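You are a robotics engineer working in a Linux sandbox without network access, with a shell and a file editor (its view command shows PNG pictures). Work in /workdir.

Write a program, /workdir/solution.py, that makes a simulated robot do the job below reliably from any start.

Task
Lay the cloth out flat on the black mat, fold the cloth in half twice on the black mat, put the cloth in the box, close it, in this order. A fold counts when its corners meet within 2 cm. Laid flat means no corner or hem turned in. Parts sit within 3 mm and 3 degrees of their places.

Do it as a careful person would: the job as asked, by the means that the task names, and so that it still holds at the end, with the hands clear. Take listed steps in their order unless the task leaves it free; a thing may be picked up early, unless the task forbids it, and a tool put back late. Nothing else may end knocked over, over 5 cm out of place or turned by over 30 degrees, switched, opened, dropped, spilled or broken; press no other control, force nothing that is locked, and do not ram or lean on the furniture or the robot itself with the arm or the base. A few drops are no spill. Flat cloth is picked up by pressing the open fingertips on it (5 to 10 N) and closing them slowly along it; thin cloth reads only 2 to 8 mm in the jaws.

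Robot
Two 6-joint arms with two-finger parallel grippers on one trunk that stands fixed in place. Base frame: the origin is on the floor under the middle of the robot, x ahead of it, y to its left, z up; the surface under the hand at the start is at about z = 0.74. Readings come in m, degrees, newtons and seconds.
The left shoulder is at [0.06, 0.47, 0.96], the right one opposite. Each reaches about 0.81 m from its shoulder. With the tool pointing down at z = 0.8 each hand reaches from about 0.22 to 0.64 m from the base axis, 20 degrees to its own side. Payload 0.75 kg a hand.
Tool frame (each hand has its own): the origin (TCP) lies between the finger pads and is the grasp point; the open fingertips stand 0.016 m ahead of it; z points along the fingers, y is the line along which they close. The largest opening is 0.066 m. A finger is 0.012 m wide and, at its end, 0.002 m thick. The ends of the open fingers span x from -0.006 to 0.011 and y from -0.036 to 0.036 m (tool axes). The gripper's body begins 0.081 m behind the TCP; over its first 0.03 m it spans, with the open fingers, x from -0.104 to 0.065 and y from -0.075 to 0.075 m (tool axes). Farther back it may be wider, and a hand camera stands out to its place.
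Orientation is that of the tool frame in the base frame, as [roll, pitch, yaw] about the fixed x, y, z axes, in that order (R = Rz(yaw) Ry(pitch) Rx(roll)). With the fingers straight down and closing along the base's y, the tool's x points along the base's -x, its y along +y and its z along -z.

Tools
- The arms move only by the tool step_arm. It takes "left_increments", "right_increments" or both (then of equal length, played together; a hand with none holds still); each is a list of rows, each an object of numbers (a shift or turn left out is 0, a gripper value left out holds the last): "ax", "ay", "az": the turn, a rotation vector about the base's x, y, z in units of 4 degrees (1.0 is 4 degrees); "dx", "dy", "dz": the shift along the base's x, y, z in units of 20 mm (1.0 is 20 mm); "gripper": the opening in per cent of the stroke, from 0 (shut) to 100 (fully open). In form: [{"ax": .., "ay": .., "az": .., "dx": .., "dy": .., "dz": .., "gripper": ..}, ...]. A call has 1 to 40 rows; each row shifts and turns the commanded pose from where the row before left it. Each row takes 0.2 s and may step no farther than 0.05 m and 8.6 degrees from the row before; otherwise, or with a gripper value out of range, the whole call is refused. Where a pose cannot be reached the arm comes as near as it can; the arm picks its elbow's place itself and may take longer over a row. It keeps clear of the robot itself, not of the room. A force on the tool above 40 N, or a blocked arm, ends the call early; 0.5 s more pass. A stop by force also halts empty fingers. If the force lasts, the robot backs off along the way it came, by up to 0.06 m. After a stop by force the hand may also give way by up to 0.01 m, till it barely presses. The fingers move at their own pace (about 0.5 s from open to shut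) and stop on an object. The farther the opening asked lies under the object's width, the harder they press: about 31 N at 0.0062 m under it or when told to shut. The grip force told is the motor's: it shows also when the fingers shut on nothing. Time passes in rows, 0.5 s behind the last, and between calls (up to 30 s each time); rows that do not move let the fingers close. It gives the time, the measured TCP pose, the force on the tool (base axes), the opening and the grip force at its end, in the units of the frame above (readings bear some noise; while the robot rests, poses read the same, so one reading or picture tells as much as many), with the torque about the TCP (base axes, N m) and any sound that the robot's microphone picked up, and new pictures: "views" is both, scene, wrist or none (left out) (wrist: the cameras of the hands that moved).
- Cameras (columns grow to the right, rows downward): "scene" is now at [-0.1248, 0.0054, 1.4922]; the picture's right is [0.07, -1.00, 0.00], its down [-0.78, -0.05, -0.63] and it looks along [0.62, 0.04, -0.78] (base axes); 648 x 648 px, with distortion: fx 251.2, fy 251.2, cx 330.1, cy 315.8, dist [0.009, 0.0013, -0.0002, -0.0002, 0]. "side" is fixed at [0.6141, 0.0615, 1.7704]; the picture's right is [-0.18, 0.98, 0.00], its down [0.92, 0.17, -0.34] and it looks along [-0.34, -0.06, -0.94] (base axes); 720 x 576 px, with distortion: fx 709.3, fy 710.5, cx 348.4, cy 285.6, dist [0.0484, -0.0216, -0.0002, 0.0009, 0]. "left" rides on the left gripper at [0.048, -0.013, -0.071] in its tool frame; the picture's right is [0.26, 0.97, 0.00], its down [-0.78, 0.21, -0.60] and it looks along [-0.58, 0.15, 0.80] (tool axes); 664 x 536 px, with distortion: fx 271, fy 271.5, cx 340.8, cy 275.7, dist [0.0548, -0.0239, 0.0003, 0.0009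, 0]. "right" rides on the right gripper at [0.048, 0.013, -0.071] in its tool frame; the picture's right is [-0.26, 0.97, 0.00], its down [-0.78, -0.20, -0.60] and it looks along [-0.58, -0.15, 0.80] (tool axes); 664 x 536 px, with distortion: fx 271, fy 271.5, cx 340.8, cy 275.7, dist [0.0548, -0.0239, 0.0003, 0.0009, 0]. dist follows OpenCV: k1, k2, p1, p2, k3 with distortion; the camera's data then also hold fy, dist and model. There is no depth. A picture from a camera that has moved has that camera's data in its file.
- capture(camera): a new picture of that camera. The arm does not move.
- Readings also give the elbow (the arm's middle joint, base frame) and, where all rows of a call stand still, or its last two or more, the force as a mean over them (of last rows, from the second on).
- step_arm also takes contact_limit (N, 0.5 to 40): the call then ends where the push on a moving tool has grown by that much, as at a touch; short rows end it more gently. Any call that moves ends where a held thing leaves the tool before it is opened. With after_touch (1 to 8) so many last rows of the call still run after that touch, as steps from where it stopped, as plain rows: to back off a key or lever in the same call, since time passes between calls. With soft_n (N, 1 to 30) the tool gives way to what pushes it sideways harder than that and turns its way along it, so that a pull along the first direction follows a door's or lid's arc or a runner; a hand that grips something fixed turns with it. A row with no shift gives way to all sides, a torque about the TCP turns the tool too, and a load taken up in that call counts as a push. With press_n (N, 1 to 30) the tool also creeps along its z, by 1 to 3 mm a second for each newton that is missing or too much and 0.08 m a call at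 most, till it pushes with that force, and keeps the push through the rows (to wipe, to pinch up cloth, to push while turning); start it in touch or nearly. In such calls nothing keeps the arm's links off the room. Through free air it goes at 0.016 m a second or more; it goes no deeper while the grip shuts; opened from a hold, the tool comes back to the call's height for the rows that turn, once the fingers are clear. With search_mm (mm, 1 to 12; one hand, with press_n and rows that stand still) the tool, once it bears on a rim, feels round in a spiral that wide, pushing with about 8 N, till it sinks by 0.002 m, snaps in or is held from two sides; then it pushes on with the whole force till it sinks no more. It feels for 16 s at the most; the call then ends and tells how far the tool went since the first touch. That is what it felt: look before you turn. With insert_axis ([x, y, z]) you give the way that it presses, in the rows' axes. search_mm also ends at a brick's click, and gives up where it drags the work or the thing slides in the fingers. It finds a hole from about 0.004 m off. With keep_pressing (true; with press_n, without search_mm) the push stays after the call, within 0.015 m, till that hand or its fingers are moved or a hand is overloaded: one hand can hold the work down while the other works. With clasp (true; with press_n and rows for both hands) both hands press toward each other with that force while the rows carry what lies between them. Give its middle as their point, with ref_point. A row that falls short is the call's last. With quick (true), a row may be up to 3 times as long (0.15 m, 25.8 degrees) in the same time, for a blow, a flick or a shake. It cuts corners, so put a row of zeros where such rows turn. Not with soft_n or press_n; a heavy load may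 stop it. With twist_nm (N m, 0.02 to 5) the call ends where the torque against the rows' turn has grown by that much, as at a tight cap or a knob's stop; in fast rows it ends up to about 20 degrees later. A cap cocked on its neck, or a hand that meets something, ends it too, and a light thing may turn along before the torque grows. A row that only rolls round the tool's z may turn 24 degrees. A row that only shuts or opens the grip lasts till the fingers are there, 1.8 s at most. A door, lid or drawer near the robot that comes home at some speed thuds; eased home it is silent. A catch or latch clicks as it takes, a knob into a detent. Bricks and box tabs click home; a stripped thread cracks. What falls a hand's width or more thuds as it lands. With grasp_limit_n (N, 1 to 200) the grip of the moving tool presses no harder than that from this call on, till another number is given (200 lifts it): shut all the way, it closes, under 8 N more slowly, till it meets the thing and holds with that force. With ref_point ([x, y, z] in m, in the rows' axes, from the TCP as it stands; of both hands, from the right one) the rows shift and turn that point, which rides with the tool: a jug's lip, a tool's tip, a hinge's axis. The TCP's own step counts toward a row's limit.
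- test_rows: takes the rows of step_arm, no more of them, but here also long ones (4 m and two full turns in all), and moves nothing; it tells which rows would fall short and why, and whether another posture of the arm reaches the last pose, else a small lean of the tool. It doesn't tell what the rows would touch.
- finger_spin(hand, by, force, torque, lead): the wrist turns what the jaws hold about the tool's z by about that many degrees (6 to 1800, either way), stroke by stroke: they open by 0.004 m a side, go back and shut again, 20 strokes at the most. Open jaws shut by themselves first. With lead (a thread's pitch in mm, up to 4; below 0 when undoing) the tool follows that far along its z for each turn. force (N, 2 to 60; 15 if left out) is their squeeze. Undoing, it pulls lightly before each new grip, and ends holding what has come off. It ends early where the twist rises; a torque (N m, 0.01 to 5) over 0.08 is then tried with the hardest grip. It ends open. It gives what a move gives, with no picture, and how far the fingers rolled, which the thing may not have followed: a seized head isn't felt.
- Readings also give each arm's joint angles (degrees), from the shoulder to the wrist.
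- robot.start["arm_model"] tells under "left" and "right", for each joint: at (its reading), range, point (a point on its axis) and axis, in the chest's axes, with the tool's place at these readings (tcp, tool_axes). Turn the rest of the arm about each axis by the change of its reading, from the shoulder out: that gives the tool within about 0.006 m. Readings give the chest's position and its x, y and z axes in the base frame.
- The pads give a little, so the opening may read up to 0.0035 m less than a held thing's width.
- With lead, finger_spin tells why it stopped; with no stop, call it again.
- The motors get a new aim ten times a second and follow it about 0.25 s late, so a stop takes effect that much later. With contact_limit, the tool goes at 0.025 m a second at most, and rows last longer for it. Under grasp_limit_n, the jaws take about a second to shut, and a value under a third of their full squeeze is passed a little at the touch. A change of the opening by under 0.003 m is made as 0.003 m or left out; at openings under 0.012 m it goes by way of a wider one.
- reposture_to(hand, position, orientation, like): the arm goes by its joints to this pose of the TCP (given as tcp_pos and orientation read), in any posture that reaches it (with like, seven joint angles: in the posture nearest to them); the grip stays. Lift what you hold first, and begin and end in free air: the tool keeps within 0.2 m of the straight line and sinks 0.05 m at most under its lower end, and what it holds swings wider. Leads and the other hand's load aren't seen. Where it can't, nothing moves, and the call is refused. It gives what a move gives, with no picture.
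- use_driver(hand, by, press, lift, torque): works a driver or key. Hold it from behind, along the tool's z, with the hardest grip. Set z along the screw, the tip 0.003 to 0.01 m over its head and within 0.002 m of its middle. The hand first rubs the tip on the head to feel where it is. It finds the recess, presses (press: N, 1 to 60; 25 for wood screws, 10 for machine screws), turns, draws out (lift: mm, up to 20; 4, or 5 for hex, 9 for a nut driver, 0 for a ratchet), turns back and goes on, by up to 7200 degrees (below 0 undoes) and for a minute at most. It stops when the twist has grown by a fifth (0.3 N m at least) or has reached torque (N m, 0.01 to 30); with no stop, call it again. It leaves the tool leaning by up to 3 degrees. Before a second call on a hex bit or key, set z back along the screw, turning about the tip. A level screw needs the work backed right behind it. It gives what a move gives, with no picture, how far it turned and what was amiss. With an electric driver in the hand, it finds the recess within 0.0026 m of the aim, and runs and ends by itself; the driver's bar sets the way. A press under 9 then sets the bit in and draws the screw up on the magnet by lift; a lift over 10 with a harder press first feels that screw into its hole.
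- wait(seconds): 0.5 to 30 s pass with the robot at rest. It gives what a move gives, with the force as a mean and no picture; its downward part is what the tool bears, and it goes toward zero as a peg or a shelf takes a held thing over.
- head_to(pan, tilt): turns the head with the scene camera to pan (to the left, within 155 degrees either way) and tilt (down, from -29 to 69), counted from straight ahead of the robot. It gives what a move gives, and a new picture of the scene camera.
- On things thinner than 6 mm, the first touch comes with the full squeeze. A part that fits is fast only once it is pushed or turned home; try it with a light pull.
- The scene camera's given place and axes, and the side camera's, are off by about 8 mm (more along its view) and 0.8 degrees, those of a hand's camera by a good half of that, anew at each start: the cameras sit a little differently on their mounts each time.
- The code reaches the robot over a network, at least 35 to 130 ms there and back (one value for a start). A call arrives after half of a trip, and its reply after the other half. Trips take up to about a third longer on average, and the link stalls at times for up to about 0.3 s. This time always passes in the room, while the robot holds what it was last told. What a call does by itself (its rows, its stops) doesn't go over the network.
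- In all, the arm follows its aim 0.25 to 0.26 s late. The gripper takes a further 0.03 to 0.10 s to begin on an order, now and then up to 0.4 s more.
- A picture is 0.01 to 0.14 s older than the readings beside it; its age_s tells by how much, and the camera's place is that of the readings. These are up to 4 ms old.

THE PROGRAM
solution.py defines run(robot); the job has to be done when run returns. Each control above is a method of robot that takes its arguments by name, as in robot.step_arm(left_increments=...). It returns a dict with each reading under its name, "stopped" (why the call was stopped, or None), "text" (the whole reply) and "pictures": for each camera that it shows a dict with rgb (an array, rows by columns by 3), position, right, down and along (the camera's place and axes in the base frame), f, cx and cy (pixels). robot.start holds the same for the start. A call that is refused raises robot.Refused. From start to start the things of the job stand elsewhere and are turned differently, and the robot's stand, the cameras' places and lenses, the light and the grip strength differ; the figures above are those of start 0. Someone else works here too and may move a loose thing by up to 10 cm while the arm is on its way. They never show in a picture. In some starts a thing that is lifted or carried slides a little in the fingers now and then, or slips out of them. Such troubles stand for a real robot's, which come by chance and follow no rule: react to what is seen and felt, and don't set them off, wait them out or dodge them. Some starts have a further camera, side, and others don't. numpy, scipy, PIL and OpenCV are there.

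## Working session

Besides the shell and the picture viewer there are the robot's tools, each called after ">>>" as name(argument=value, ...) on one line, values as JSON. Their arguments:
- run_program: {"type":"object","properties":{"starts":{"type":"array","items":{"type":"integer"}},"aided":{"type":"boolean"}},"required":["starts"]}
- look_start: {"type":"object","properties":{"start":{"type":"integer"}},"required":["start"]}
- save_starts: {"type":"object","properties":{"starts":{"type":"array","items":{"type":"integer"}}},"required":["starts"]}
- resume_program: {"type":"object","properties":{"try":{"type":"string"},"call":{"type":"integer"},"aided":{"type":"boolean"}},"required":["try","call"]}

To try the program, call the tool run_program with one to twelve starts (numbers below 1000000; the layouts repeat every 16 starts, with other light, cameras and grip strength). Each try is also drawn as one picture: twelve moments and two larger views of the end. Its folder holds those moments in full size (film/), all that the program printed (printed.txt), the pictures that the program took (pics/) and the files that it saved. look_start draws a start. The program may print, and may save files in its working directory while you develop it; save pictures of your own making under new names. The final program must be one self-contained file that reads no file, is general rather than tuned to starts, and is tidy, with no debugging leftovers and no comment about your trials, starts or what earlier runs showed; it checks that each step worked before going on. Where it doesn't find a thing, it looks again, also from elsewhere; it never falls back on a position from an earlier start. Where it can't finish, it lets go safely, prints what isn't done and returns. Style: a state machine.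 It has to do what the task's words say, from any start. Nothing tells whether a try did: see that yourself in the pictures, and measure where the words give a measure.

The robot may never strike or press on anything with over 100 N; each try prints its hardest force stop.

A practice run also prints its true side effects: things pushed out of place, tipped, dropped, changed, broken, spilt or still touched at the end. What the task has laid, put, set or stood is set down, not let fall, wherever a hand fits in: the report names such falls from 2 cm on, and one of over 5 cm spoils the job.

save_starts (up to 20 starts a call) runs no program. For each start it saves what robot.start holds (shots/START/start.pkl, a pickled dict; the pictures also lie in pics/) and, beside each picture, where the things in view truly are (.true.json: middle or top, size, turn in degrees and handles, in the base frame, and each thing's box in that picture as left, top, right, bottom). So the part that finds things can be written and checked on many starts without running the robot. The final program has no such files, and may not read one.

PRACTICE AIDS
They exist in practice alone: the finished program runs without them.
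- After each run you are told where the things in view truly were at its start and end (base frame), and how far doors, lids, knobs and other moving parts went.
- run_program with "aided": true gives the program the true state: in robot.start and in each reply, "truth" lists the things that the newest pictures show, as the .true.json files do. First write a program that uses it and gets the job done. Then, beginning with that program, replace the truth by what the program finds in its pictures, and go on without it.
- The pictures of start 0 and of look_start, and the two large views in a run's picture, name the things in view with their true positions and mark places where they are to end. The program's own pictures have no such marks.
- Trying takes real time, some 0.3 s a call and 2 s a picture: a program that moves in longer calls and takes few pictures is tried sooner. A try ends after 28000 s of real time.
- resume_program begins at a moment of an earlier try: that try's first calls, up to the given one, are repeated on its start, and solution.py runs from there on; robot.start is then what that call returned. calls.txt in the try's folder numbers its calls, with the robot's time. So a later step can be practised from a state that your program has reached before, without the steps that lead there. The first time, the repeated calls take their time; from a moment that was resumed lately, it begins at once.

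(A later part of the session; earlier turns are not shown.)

View /workdir/view/m.png

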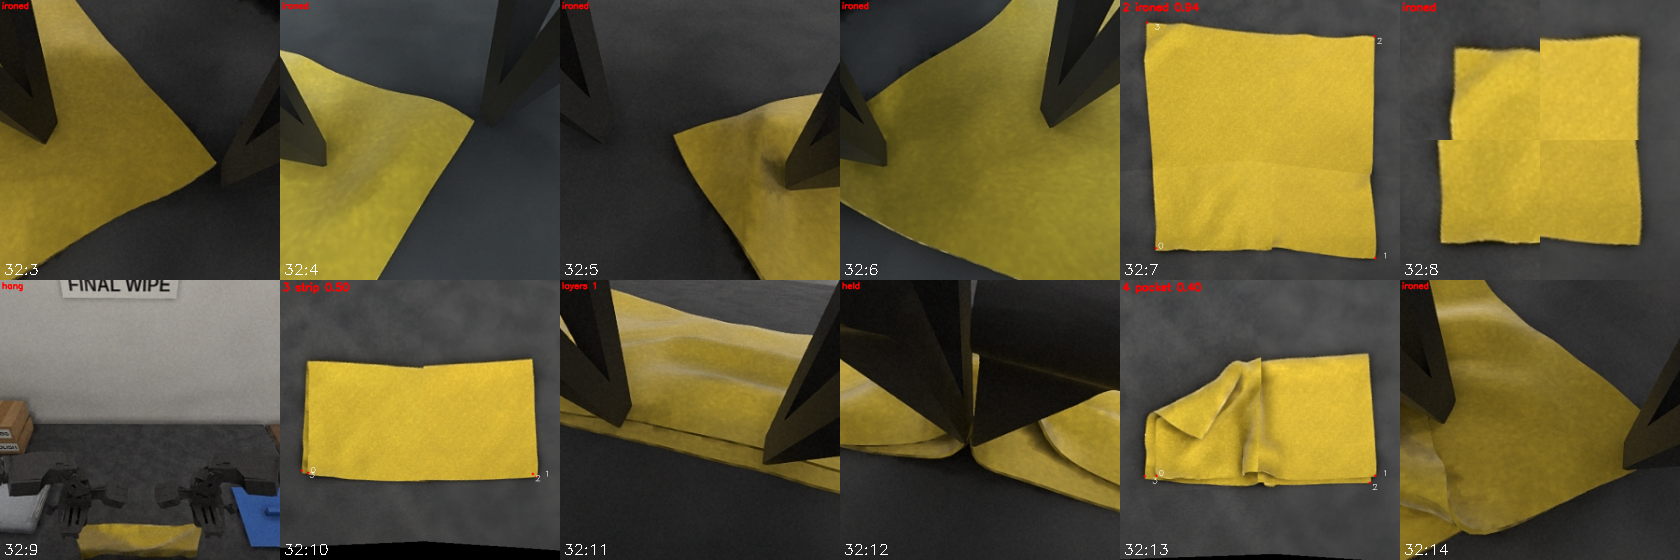

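```bash
cd /workdir; for r in 067 068 069 070 071; do echo == $r $(grep -o "^def twice(.*" runs/${r}_start13/solution.py); grep -v "^SQUARE\|LANDED" runs/${r}_start13/log.txt | cut -c1-190 | tail -16; done | tail -75; grep -B2 -A2 "would meet" runs/078_start32/trace.txt | cut -c1-220
```

```text
DRAG 3 0.025 0 0.006 1 | left z10.8 f0 tip 19 top 4 bottom 0 | right z2.7 f-3 tip 18 top 14 bottom -0
TRUTH  t=517 open 0.53 top 0.756 sides [24, 315, 26, 315] max 325 [[0.292, 0.13, 0.741], [0.296, -0.185, 0.741], [0.272, -0.194, 0.741], [0.27, 0.121, 0.741]]
TRUTH  t=522 open 0.53 top 0.756 sides [25, 315, 26, 316] max 326 [[0.292, 0.13, 0.741], [0.296, -0.185, 0.741], [0.272, -0.195, 0.741], [0.269, 0.121, 0.742]]
TRUTH  t=524 open 0.52 top 0.757 sides [32, 315, 19, 296] max 317 [[0.292, 0.13, 0.741], [0.296, -0.185, 0.741], [0.277, -0.187, 0.741], [0.268, 0.109, 0.741]]
DRAG 9 0.025 25 0.006 -1 | left z6.5 f21 tip 11 top 12 bottom -0 | right z5.6 f26 tip 9 top 8 bottom 0
TRUTH  t=526 open 0.52 top 0.756 sides [33, 315, 23, 299] max 320 [[0.292, 0.13, 0.741], [0.296, -0.185, 0.741], [0.273, -0.189, 0.741], [0.266, 0.11, 0.741]]
TRUTH  t=531 open 0.52 top 0.756 sides [33, 315, 24, 300] max 321 [[0.292, 0.13, 0.741], [0.296, -0.185, 0.741], [0.273, -0.19, 0.741], [0.266, 0.11, 0.741]]
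TRUTH  t=533 open 0.53 top 0.756 sides [26, 315, 27, 320] max 328 [[0.292, 0.13, 0.741], [0.296, -0.185, 0.741], [0.272, -0.197, 0.74], [0.267, 0.123, 0.742]]
DRAG 9 0.025 25 0.006 1 | left z6.2 f2 tip 19 top 13 bottom 0 | right z5.6 f-1 tip 23 top 7 bottom -0
TRUTH  t=535 open 0.53 top 0.756 sides [26, 315, 26, 319] max 327 [[0.292, 0.13, 0.741], [0.296, -0.185, 0.741], [0.272, -0.196, 0.741], [0.267, 0.123, 0.741]]
TRUTH look 1 after t=545 open 0.53 top 0.756 sides [26, 315, 26, 319] max 327 [[0.292, 0.13, 0.741], [0.296, -0.185, 0.741], [0.272, -0.196, 0.741], [0.267, 0.123, 0.741]]
== 068 def twice(outline, square, OVERLAP=0.007, BACK=0.011, ROCK=30, W=0.052, STRETCH=0.004):
STATE 059_start13:f1 381.0
TRUTH look 1 fold1 t=390 open 0.51 top 0.755 sides [7, 314, 5, 312] max 316 [[0.292, 0.131, 0.741], [0.296, -0.183, 0.741], [0.291, -0.185, 0.742], [0.286, 0.127, 0.742]]
hem [ 0.288  -0.0228] fold [ 0.4459 -0.0213] margin 5.849270258930403
down 0.00011137389230483411 0.7450901781063121
shoved 0.01205788383569665 0.7455379977128755
TRUTH shoved t=404 open 0.5 top 0.755 sides [10, 314, 5, 308] max 315 [[0.292, 0.131, 0.741], [0.296, -0.183, 0.741], [0.291, -0.184, 0.742], [0.285, 0.124, 0.743]]
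rocked 0.007118073204963617 0.7442810450756511 20.09901680219122
right 90.5421465936482 6.000000000000026
   STOP t=418 stopped in row 3 (left hand): the held thing left the tool; the commanded pose is now the measured one
   STOP t=428 stopped in row 4 (left hand): the held thing left the tool; the commanded pose is now the measured one
PINCH [0.0, 0.0019]
TRUTH held t=429 open 0.47 top 0.774 sides [11, 309, 10, 290] max 309 [[0.295, 0.128, 0.741], [0.303, -0.181, 0.741], [0.304, -0.172, 0.744], [0.299, 0.118, 0.743]]
== 069 def twice(outline, square, BACK=0.020, LEAN=28, W=0.052, STRETCH=0.004):
TRUTH shoved t=406 open 0.5 top 0.757 sides [11, 314, 4, 305] max 314 [[0.292, 0.131, 0.741], [0.296, -0.183, 0.741], [0.292, -0.183, 0.742], [0.286, 0.122, 0.743]]
on lower [ 4.  -3.3] 5.3 0.0525
right 90.69793118867051 6.000000000000026 [[0.0248 0.0252]
 [0.0147 0.0239]]
   STOP t=423 stopped in row 2 (right hand): the held thing left the tool; the commanded pose is now the measured one
ridge [ 2.9 -1.3] 5.0 0.0289
TRUTH ridge t=423 open 0.48 top 0.775 sides [9, 316, 3, 305] max 316 [[0.294, 0.131, 0.741], [0.298, -0.185, 0.741], [0.299, -0.183, 0.743], [0.295, 0.122, 0.743]]
openings [0.0289, 0.0274]
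open [10.7  0.9] 14.9 0.0255
on upper [30.6 -0.7] 7.9 0.0255
back [14.5 -0.1] 7.8 0.0255
TRUTH back t=439 open 0.5 top 0.753 sides [8, 316, 2, 310] max 318 [[0.294, 0.131, 0.741], [0.297, -0.185, 0.741], [0.296, -0.187, 0.742], [0.293, 0.123, 0.743]]
shut [12.2 -0.8] 7.6 0.0
   STOP t=446 stopped in row 4 (left hand): the held thing left the tool; the commanded pose is now the measured one
PINCH [0.0, 0.0292]
TRUTH held t=448 open 0.5 top 0.754 sides [12, 315, 3, 306] max 317 [[0.294, 0.131, 0.741], [0.297, -0.184, 0.741], [0.295, -0.186, 0.742], [0.289, 0.12, 0.743]]
== 070 def twice(outline, square, BITE=0.028, BEHIND=0.014, W=0.052):
  scoop 21 [-4.6 -1.9] [9.2 2.2 2.2] 2.0 0.0207 [ 0.4 -7.7  5.5]
  scoop 16 [-2.1 -1.1] [4.6 0.3 2.2] 2.2 0.0163 [ 1.5 -7.1  5.6]
  scoop 0 [3.8 3.6] [ 2.5 -0.8  2.2] 4.0 0.0022 [-6.69  9.69 11.54]
SCOOP 0.0019 [23.  12.5] 0.7460734628251073
TRUTH scooped t=412 open 0.47 top 0.758 sides [23, 311, 8, 292] max 311 [[0.291, 0.128, 0.741], [0.295, -0.183, 0.741], [0.288, -0.18, 0.741], [0.275, 0.112, 0.741]]
leans 21.0 6.000000000000026 90.54038367247608 [[0.0193 0.0126]]
   STOP t=424 stopped in row 2 (right hand): the held thing left the tool; the commanded pose is now the measured one
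  PINCH {'right': (0.0296, 6)}
  PINCH {'right': (0.0019, 6)}
PINCH [0.0019, 0.0019] [-4.9 -3.6]
TRUTH held t=440 open 0.46 top 0.77 sides [20, 310, 5, 294] max 310 [[0.294, 0.129, 0.741], [0.309, -0.181, 0.741], [0.312, -0.177, 0.743], [0.28, 0.115, 0.742]]
TRUTH hang [[0.299, 0.102, 0.908], [0.433, 0.103, 0.925]] t=447 open 0.17 top 0.937 sides [148, 36, 114, 74] max 179 [[0.393, 0.068, 0.741], [0.416, 0.04, 0.741], [0.312, 0.067, 0.778], [0.2
TRUTH laid [([0.299, -0.101, 0.758], 0.0019), ([0.432, -0.097, 0.751], 0.0019)] t=454 open 0.3 top 0.775 sides [149, 40, 150, 25] max 153 [[0.403, 0.076, 0.748], [0.416, 0.039, 0.741], [0.27
TRUTH look 2 fold2 t=470 open 0.32 top 0.774 sides [147, 40, 149, 26] max 151 [[0.403, 0.076, 0.748], [0.416, 0.039, 0.741], [0.273, -0.001, 0.754], [0.266, 0.023, 0.747]]
RESULT fold2 max 151 c0(64,42,8) c1(76,5,1) c2(-66,-35,14) c3(-74,-11,7) top 0.774 open 0.32
SAVED f2 time 470.3
== 071 def twice(outline, square, BACK=0.020, LEAN=18, W=0.052, HEEL=0.004):
TRUTH look 1 fold1 t=390 open 0.51 top 0.755 sides [7, 314, 5, 312] max 316 [[0.292, 0.131, 0.741], [0.296, -0.183, 0.741], [0.291, -0.185, 0.742], [0.286, 0.127, 0.742]]
  miss [-1.5279  1.305 ]
  miss [-4.3938 -3.5243]
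  miss [-5.5188  0.7645]
mat [-10.6  -1.   20.2] 0.0522 [ 3.5 -9.6 -3.1]
upper [13.7 -2.5  4.8] 0.0518 [-0.8 11.1 15.7]
shoved [33.3 -2.4  5. ] 0.0518 [ 0.9 -3.5  3.8]
TRUTH shoved t=428 open 0.5 top 0.759 sides [17, 314, 2, 301] max 315 [[0.292, 0.131, 0.741], [0.296, -0.183, 0.741], [0.295, -0.184, 0.742], [0.283, 0.117, 0.743]]
  miss [-9.6877 -2.7602]
  miss [7.0318 3.802 ]
  miss [-7.292  -0.2172]
on lower [-3.7  0.7 13.2] 0.0522 [ 2.9 -8.7 -3.3]
half [-10.2   5.1   8.5] 0.0289 [ 2.  -5.9 -0.7]
shut [-10.6   5.8   8.8] 0.0 [-0.67  1.68 -1.26]
held [-10.7   6.3  21.8] 0.0 [ 1.7 -9.4 -4. ]
TRUTH held t=453 open 0.5 top 0.757 sides [10, 315, 3, 304] max 315 [[0.292, 0.131, 0.741], [0.296, -0.184, 0.741], [0.294, -0.182, 0.742], [0.288, 0.122, 0.743]]
522.7 4 shut<gather<pinch<take_fold<twice<guard r [ 0.472 -0.033  0.743] o0.0027 f[-0. -2. 14.] 
523.9 3 follow<keep_going<gather<pinch<take_fold<twice r [ 0.469 -0.028  0.753] o0.0027 f[-1. -1. -3.] 
526.3 26 follow<keep_going<carry<lay<twice<guard l [ 0.33  -0.03   0.762] o0.0019 f[-0.  3. -4.] r [ 0.469 -0.028  0.766] o0.0027 f[ -9. -11.   1.] row 2 (row 2: the arm would meet the other arm; short by 0.005 m and 4.0
529.6 4 let_go<guard l [ 0.331 -0.032  0.765] o0.0399 f[ 1. -5. -3.] r [ 0.469 -0.027  0.765] o0.0407 f[1. 1. 0.] 
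531.5 6 follow<keep_going<lift_off<let_go<guard l [ 0.332 -0.031  0.871] o0.0399 f[ 1.  1. -4.] r [ 0.472 -0.028  0.872] o0.0407 f[ 4.  6. -1.] 
```

```bash
cd /workdir; wc -l src/*.py; cat src/a_head.py src/b_arm.py
```

```text
   94 src/a_head.py
  352 src/b_arm.py
  218 src/c_rigid.py
  140 src/d_room.py
  303 src/e_sight.py
  205 src/f_hands.py
  139 src/g_box.py
   93 src/g_spread.py
  175 src/h_fold.py
  197 src/i_job.py
    4 src/z_run.py
 1920 total
"""Spread a crumpled cloth, fold it twice, put it in its box and close the box."""
import math

import cv2
import numpy as np
from scipy import ndimage
from scipy.optimize import least_squares
from scipy.spatial import ConvexHull
from scipy.spatial.transform import Rotation

SIDES = ("left", "right")
SIGN = {"left": 1.0, "right": -1.0}
OTHER = {"left": "right", "right": "left"}
NEAREST_HAND = {"box": "left", "lid": "right"}
UP = np.array([0.0, 0.0, 1.0])

TABLE = 0.740                 # height of the mat
TIP = 0.016                   # fingertips ahead of the TCP
STROKE = 0.066                # largest opening of the jaws
BOX_HALF, BOX_HEIGHT = 0.108, 0.060
LID_PLATE = (0.010, 0.014)    # lower and upper face of the lid's plate over its foot
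LID_HEIGHT = 0.039            # top of its handle
SEAT = BOX_HEIGHT - LID_PLATE[0]      # the foot of the lid over the mat when the box is closed
CLOTH = 0.315                 # side of the cloth


class Trouble(Exception):
    """A step cannot be carried out."""


# ---------------------------------------------------------------- geometry

def rot_x(deg):
    c, s = math.cos(math.radians(deg)), math.sin(math.radians(deg))
    return np.array([[1, 0, 0], [0, c, -s], [0, s, c]])


def rot_y(deg):
    c, s = math.cos(math.radians(deg)), math.sin(math.radians(deg))
    return np.array([[c, 0, s], [0, 1, 0], [-s, 0, c]])


def rot_z(deg):
    c, s = math.cos(math.radians(deg)), math.sin(math.radians(deg))
    return np.array([[c, -s, 0], [s, c, 0], [0, 0, 1]])


def turn(vector):
    """Matrix of a rotation vector in degrees."""
    return cv2.Rodrigues(np.radians(np.asarray(vector, float)))[0]


def turn_vector(matrix):
    return Rotation.from_matrix(matrix).as_rotvec(degrees=True)


def norm(v):
    return float(np.linalg.norm(v))


def unit(v):
    return np.asarray(v, float) / max(norm(v), 1e-9)


def heading(v):
    return math.degrees(math.atan2(v[1], v[0]))


def direction(deg):
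    return np.array([math.cos(math.radians(deg)), math.sin(math.radians(deg))])


def across(v):
    return np.array([-v[1], v[0]])


def wrap(deg, period=360.0):
    return (deg + period / 2) % period - period / 2


def at_height(xy, z):
    return np.array([xy[0], xy[1], z], float)


def hand_axes(closing, lean=0.0):
    """Fingers down, closing along the heading `closing`, leaned about that line."""
    return rot_z(closing - 90.0) @ rot_y(180.0 - lean)


def square(place, half):
    """The four corners of a square at place = (x, y, yaw)."""
    u = direction(place[2]) * half
    return np.array([place[:2] + a * u + b * across(u) for a, b in ((1, 1), (-1, 1), (-1, -1), (1, -1))])


# ---------------------------------------------------------------- arms

class Arm:
    """Kinematics of one arm, with its calibration and the state of its soft joints.

    Joints (degrees): waist, shoulder, elbow, forearm roll, wrist pitch, wrist roll.
    """
    LOW = np.array([-110.0, -60.0, 20.0, -80.0, 10.0, -165.0])
    HIGH = np.array([110.0, 77.5, 150.0, 80.0, 118.0, 165.0])
    BAND = np.array([0.15, 0.25, 0.36, 0.10, 0.15, 0.12])       # half the dead band of friction
    LOADED = np.array([0.0, 0.66, 0.0, 0.0, 0.0, 0.0])          # and how it grows with the joint's deflection
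    GIVE = np.array([0.8, 0.25, 0.23, 3.0, 0.9, 3.0])           # degrees per N m
    BALLS = np.array([(0.0, y, -0.085, 0.033) for y in (-0.05, -0.025, 0.0, 0.025, 0.05)]
                     + [(x, 0.0, -0.118, 0.033) for x in (-0.08, -0.05)] + [(0.045, 0.0, -0.076, 0.024)]
                     + [(0.0, 0.0, z, 0.036) for z in (-0.13, -0.165, -0.2)]
                     + [(0.0, y, z, r) for y in (-0.024, 0.024) for z, r in ((-0.045, 0.030), (-0.005, 0.021))])

    def __init__(self, side, start):
        model = start["arm_model"][side]
        points = np.array(model["point"])
        self.side = side
        self.shoulder = points[1] + np.array(start["chest position"])
        self.upper = norm(points[3] - points[1])
        self.fore = norm(points[5] - points[3])
        self.hand = norm(model["tcp"] - points[5])
        self.offsets = np.zeros(6)          # true minus read joint angles
        self.shift = np.zeros(3)            # true minus given place of the arm's foot
        self.slack = np.zeros(6)            # where each joint stands in its dead band, -1 to 1
        self.read(start)
        self.rebase()
        picture = start["pictures"][side]
        p, R = self.forward(self.q)
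        self.lens = picture
        self.given_mount = (R.T @ (np.array(picture["position"]) - p), R.T @ camera_axes(picture))
        self.mount = self.given_mount

    def correct(self, errors):
        """Takes joint offsets (degrees), the camera's shift and turn (mm, degrees) and the foot's shift (mm)."""
        position, axes = self.given_mount
        self.offsets = errors[:6]
        self.mount = (position + axes @ errors[6:9] / 1000, axes @ turn(errors[9:12]))
        self.shift = errors[12:15] / 1000

    def frames(self, q):
        a = rot_z(q[0]) @ rot_y(q[1])
        b = a @ rot_y(q[2])
        c = b @ rot_z(q[3])
        R = c @ rot_y(q[4]) @ rot_z(q[5])
        elbow = self.shoulder + a[:, 2] * self.upper
        wrist = elbow + b[:, 2] * self.fore
        axes = np.array([UP, a[:, 1], a[:, 1], b[:, 2], c[:, 1], R[:, 2]])
        points = np.array([self.shoulder, self.shoulder, elbow, wrist, wrist, wrist])
        return wrist + R[:, 2] * self.hand, R, axes, points

    def forward(self, q):
        return self.frames(q)[:2]

    def inverse(self, p, R):
        w = p - R[:, 2] * self.hand - self.shoulder
        cos = (w @ w - self.upper ** 2 - self.fore ** 2) / (2 * self.upper * self.fore)
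        elbow = math.acos(min(1.0, max(-1.0, cos)))
        shoulder = math.atan2(math.hypot(w[0], w[1]), w[2]) - math.atan2(
            self.fore * math.sin(elbow), self.upper + self.fore * math.cos(elbow))
        waist, shoulder, elbow = heading(w), math.degrees(shoulder), math.degrees(elbow)
        W = (rot_z(waist) @ rot_y(shoulder + elbow)).T @ R
        wrist = (math.atan2(W[1, 2], W[0, 2]), math.acos(min(1.0, max(-1.0, W[2, 2]))),
                 math.atan2(W[2, 1], -W[2, 0]))
        return np.r_[waist, shoulder, elbow, np.degrees(wrist)]

    def joints_for(self, p, R):
        """The joint readings at which the tool truly has this pose."""
        return self.inverse(p - self.shift, R) - self.offsets

    def pose_at(self, q):
        """The true pose of the tool at these joint readings."""
        p, R = self.forward(q + self.offsets)
        return p + self.shift, R

    def margin(self, p, R):
        """Degrees left to the nearest joint limit; below zero where the pose is out of reach."""
        q = self.joints_for(p, R)
        return float(min((q - self.LOW).min(), (self.HIGH - q).min()))

    def strain(self, p, R):
        """By how many degrees, or for the reach millimetres, this pose comes too near to each limit."""
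        q = self.joints_for(p, R)
        w = p - self.shift - R[:, 2] * self.hand - self.shoulder
        wrist = np.array([w[2], norm(w[:2])])
        elbow = self.upper * direction(min(self.HIGH[1] + self.offsets[1] - 4.0, heading(wrist) - 14.0))
        return [*np.delete(self.LOW + 3.0 - q, 2), *np.delete(q - self.HIGH + 3.0, 1), 1000 * (norm(wrist - elbow) - self.fore)]

    @staticmethod
    def sag(q):
        a, b, c = np.sin(np.radians([q[1], q[1] + q[2], q[1] + q[2] + q[4]]))
        return np.array([0.0, 0.85 * a + 0.95 * b, 0.28 * b, 0.0, 0.2 * c, 0.0])

    def read(self, reply):
        R = Rotation.from_euler("xyz", reply[self.side + "_orientation"], degrees=True).as_matrix()
        self.q = self.inverse(np.array(reply[self.side + "_tcp_pos"]), R)
        self.p, self.R = self.pose_at(self.q)
        self.opening = reply[self.side + "_opening"]
        self.force = np.array(reply.get(self.side + "_mean force", reply[self.side + "_wrist_force"]))

    def aim_for(self, q, push):
        """The motors' aim that brings the joints to q and presses down there."""
        p, _, axes, points = self.frames(q)
        bend = self.GIVE * np.einsum("ij,ij->i", np.cross(points - p, UP * push), axes) - self.sag(q)
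        return q + bend + (self.BAND + self.LOADED * np.abs(bend)) * self.slack

    def rebase(self):
        """The motors' aim follows from where the arm has come to rest."""
        self.goal = self.q.copy()
        self.aim = self.aim_for(self.q, 0.0)

    def rows(self, path):
        """Rows for step_arm along (joints, opening, push) steps, made good for sag and friction."""
        rows = []
        p0, R0 = self.forward(self.aim)
        for q, opening, push in path:
            moving = np.abs(q - self.goal) > 0.04
            self.slack = np.where(moving, np.sign(q - self.goal), self.slack)
            self.goal = np.where(moving, q, self.goal)
            self.aim = self.aim_for(q, push)
            p1, R1 = self.forward(self.aim)
            shift, twist = (p1 - p0) / 0.02, turn_vector(R1 @ R0.T) / 4.0
            shift *= min(1.0, 2.45 / max(norm(shift), 1e-9))
            twist *= min(1.0, 2.1 / max(norm(twist), 1e-9))
            p0, R0 = p0 + shift * 0.02, turn(twist * 4.0) @ R0
            row = dict(zip(("dx", "dy", "dz", "ax", "ay", "az"), map(float, np.r_[shift, twist].round(6))))
            if opening is not None:
                row["gripper"] = float(np.clip(100.0 * opening / STROKE, 0.0, 100.0))
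            rows.append(row)
        self.aim = self.inverse(p0, R0)
        return rows

    def balls(self, pose):
        """Balls (x, y, z, radius) that hold the hand and the forearm."""
        joints = self.frames(self.inverse(*pose))[3]
        forearm = np.c_[np.linspace(joints[2], joints[3], 7), np.full(7, 0.042)]
        return np.vstack([np.c_[pose[0] + self.BALLS[:, :3] @ pose[1].T, self.BALLS[:, 3]], forearm])

    def camera_pose(self, q):
        p, R = self.pose_at(q)
        return p + R @ self.mount[0], R @ self.mount[1]


# ---------------------------------------------------------------- cameras

def camera_axes(picture):
    u, _, v = np.linalg.svd(np.array([picture["right"], picture["down"], picture["along"]], float).T)
    return u @ v


class View:
    """A picture with the pose of its camera."""

    def __init__(self, name, picture, q=None, opening=None):
        self.name, self.q, self.opening = name, q, opening
        self.rgb = np.asarray(picture["rgb"])
        self.given_pose = np.array(picture["position"], float), camera_axes(picture)
        self.C, self.R = self.given_pose
        self.f = picture["f"]
        self.K = np.array([[self.f, 0, picture["cx"]], [0, picture.get("fy", self.f), picture["cy"]], [0, 0, 1.0]])
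        self.dist = np.array(picture.get("dist", np.zeros(5)), float)
        self.free = np.ones(self.rgb.shape[:2], bool)       # pixels that no finger covers

    def project(self, points):
        c = (np.asarray(points, float).reshape(-1, 3) - self.C) @ self.R
        x = c[:, :2] / np.maximum(c[:, 2:], 1e-3)
        r2 = np.minimum((x * x).sum(1, keepdims=True), 2.6)
        k1, k2, p1, p2, k3 = self.dist
        xy = x[:, :1] * x[:, 1:]
        tangential = np.hstack([2 * p1 * xy + p2 * (r2 + 2 * x[:, :1] ** 2), 2 * p2 * xy + p1 * (r2 + 2 * x[:, 1:] ** 2)])
        x = x * (1 + r2 * (k1 + r2 * (k2 + r2 * k3))) + np.where(r2 < 2.6, tangential, 0.0)
        return x * [self.K[0, 0], self.K[1, 1]] + self.K[:2, 2]

    def normalised(self, pixels):
        return cv2.undistortPoints(np.asarray(pixels, float).reshape(-1, 1, 2), self.K, self.dist).reshape(-1, 2)

    def rays(self, pixels):
        x = self.normalised(pixels)
        return np.c_[x, np.ones(len(x))] @ self.R.T

    def on_plane(self, pixels, z):
        d = self.rays(pixels)
        return self.C + d * (z - self.C[2]) / np.minimum(d[:, 2:], -1e-3)

    def region(self, points):
        """Mask of the convex hull of these points in space."""
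        mask = np.zeros(self.rgb.shape[:2], np.uint8)
        hull = cv2.convexHull(np.clip(self.project(points), -4000, 4000).astype(np.int32))
        return cv2.fillConvexPoly(mask, hull, 1) > 0


def finger_points(opening, side):
    """Points in the tool frame whose hull holds one finger (side is 1 or -1)."""
    levels = ((0.017, -0.005, 0.008, 0.004), (-0.032, -0.015, 0.018, 0.037), (-0.06, -0.025, 0.014, 0.038))
    return np.array([[x, side * (opening / 2 + y), z] for z, x0, x1, wide in levels
                     for x in (x0, x1) for y in (-0.003, wide)])


# ---------------------------------------------------------------- the robot

class Rig:
    """Moves the arms in true base coordinates and takes calibrated pictures."""

    def __init__(self, robot):
        self.robot = robot
        self.arms = {side: Arm(side, robot.start) for side in SIDES}
        self.scene_error = np.zeros(6)
        self.reply = robot.start
        self.stopped = ""

    def take(self, reply):
        self.reply = reply
        for arm in self.arms.values():
            arm.read(reply)

    def spaces(self, lefts, rights):
        """Distance between the two arms for every pair of these poses."""
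        a = np.array([self.arms["left"].balls(pose) for pose in lefts])[:, None, :, None]
        b = np.array([self.arms["right"].balls(pose) for pose in rights])[None, :, None, :]
        return (np.linalg.norm(a[..., :3] - b[..., :3], axis=-1) - a[..., 3] - b[..., 3]).min((2, 3))

    def space_along(self, paths):
        """The least distance between the arms on these paths."""
        length = len(next(iter(paths.values())))
        poses = [[arm.pose_at(paths[side][k][0] if side in paths else arm.q) for k in range(length)] for side, arm in self.arms.items()]
        return min(self.spaces([left], [right])[0, 0] for left, right in zip(*poses))

    def play(self, paths, contact=False, **options):
        """Runs equally long paths of (joints, opening, push); False if the robot stopped early."""
        if self.space_along(paths) < min(0.0, self.space_along({"left": [(self.arms["left"].q,)]}) - 0.002):
            raise Trouble("the arms would meet")
        for first in range(0, len(next(iter(paths.values()))), 40):
            rows = {side + "_increments": self.arms[side].rows(path[first:first + 40]) for side, path in paths.items()}
            self.take(self.robot.step_arm(**rows, **options))
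            short = [str(text) for key, text in self.reply.items() if "out of reach" in key]
            self.stopped = self.reply["stopped"] or " ".join(short)
            trace_call(self, rows)  #dev
            if self.stopped:
                log('   STOP t=%.0f' % self.reply['time'], self.stopped[:150])  #dev
                break
        for side in SIDES if self.stopped else () if contact else paths:
            self.arms[side].rebase()
        if short and not contact:
            raise Trouble("an arm fell short of its way")
        return not self.stopped

    def slipped(self):
        """Whether the last move was stopped only because something moved in the jaws."""
        return "left the tool" in self.stopped

    def follow(self, routes, opening=None, step=0.025, twist=6.0, rest=1, **options):
        """Straight lines through the poses (p, R) of each hand's route, the hands in step."""
        starts = {side: self.arms[side].pose_at(self.arms[side].goal) for side in routes}
        paths = {side: [] for side in routes}
        for leg in range(len(next(iter(routes.values())))):
            moves = {side: (route[leg][0] - starts[side][0], turn_vector(route[leg][1] @ starts[side][1].T))
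                     for side, route in routes.items()}
            count = max(1, math.ceil(max(max(norm(d) / step, norm(w) / twist) for d, w in moves.values())))
            for side, (d, w) in moves.items():
                p, R = starts[side]
                paths[side] += [(self.arms[side].joints_for(p + d * t, turn(w * t) @ R), opening, 0.0)
                                for t in np.arange(1, count + 1) / count]
                starts[side] = routes[side][leg]
        return self.play({side: path + path[-1:] * rest for side, path in paths.items()}, **options)

    def go(self, poses, **options):
        return self.follow({side: [pose] for side, pose in poses.items()}, **options)

    def settle(self, poses, within=0.0012, tries=3, **options):
        """Goes to these poses and corrects what is left."""
        for _ in range(tries):
            if not self.go(poses, **options):
                return False
            if all(norm(self.arms[side].p - p) < within for side, (p, _) in poses.items()):
                break
        return True

    def swing_paths(self, poses, opening, rest):
        goals = {side: self.arms[side].joints_for(*pose) for side, pose in poses.items()}
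        count = 1
        for side, q in goals.items():
            arm = self.arms[side]
            way = [arm.forward(arm.goal + (q - arm.goal) * t) for t in np.linspace(0, 1, 9)]
            for (p0, R0), (p1, R1) in zip(way, way[1:]):
                count = max(count, math.ceil(8 * max(norm(p1 - p0) / 0.04, norm(turn_vector(R1 @ R0.T)) / 7.8)))
        steps = np.r_[np.arange(1, count + 1) / count, np.ones(rest)]
        openings = opening if isinstance(opening, dict) else dict.fromkeys(goals, opening)
        return {side: [(self.arms[side].goal + (q - self.arms[side].goal) * t, openings[side], 0.0) for t in steps] for side, q in goals.items()}

    def swing(self, poses, opening=None, rest=1):
        """Moves through free air by the joints; two arms that would come close go one after the other."""
        turns = [poses] + [{side: pose} for side, pose in poses.items() if len(poses) > 1]
        paths = [self.swing_paths(part, opening, rest) for part in turns]
        spaces = [min(0.02, self.space_along(path)) for path in paths]
        first = int(np.argmax(spaces))
        self.play(paths[first])
        others = {side: pose for side, pose in poses.items() if side not in turns[first]}
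        if others:
            self.play(self.swing_paths(others, opening, rest))

    def parked(self, side):
        arm = self.arms[side]
        return arm.shoulder + [0.25, -0.05 * SIGN[side], 0.06], hand_axes(90.0 - 11.0 * SIGN[side])

    def park(self, sides=SIDES, opening=None):
        """Takes these hands out of the way and out of the head's view."""
        away = {side: self.parked(side) for side in sides if norm(self.arms[side].p - self.parked(side)[0]) > 0.03}
        if away:
            self.swing(away, opening)

    def unlock(self, side):
        """Parks an arm that is stuck at a limit, in whatever way the robot finds."""
        p, R = self.parked(side)
        self.take(self.robot.reposture_to(hand=side, position=p.tolist(), orientation=Rotation.from_matrix(R).as_euler("xyz", degrees=True).tolist()))
        self.arms[side].rebase()

    def look(self, name):
        picture = self.robot.capture(camera=name)["pictures"][name]
        arm = self.arms.get(name)
        return self.place_view(View(name, picture, arm.q.copy(), arm.opening) if arm else View(name, picture))

    def pose_of(self, view):
        if view.name in self.arms:
            return self.arms[view.name].camera_pose(view.q)
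        return view.given_pose[0] + self.scene_error[:3] / 1000, turn(self.scene_error[3:]) @ view.given_pose[1]

    def place_view(self, view):
        """Gives the view its calibrated pose and masks the fingers in it."""
        view.C, view.R = self.pose_of(view)
        if view.name in self.arms:
            arm = self.arms[view.name]
            p, R = arm.pose_at(view.q)
            covered = np.zeros_like(view.free)
            for finger in (1, -1):
                covered |= view.region(p + finger_points(view.opening, finger) @ R.T)
            view.free = ~ndimage.binary_dilation(np.maximum.accumulate(covered, axis=0), iterations=5)
        return view

    def viewpoint(self, side, target, distance, lean, roll, row=115):
        """Tool pose from which the hand's camera sees the target above the fingers."""
        arm = self.arms[side]
        ray = arm.mount[1] @ unit([0.0, (row - arm.lens["cy"]) / arm.lens["f"], 1.0])
        p = np.asarray(target, float)
        for _ in range(4):
            R = rot_z(heading(p - arm.shoulder)) @ rot_y(180.0 - lean) @ rot_z(roll)
            p = target - R @ (ray * distance + arm.mount[0])
        return p, R
```

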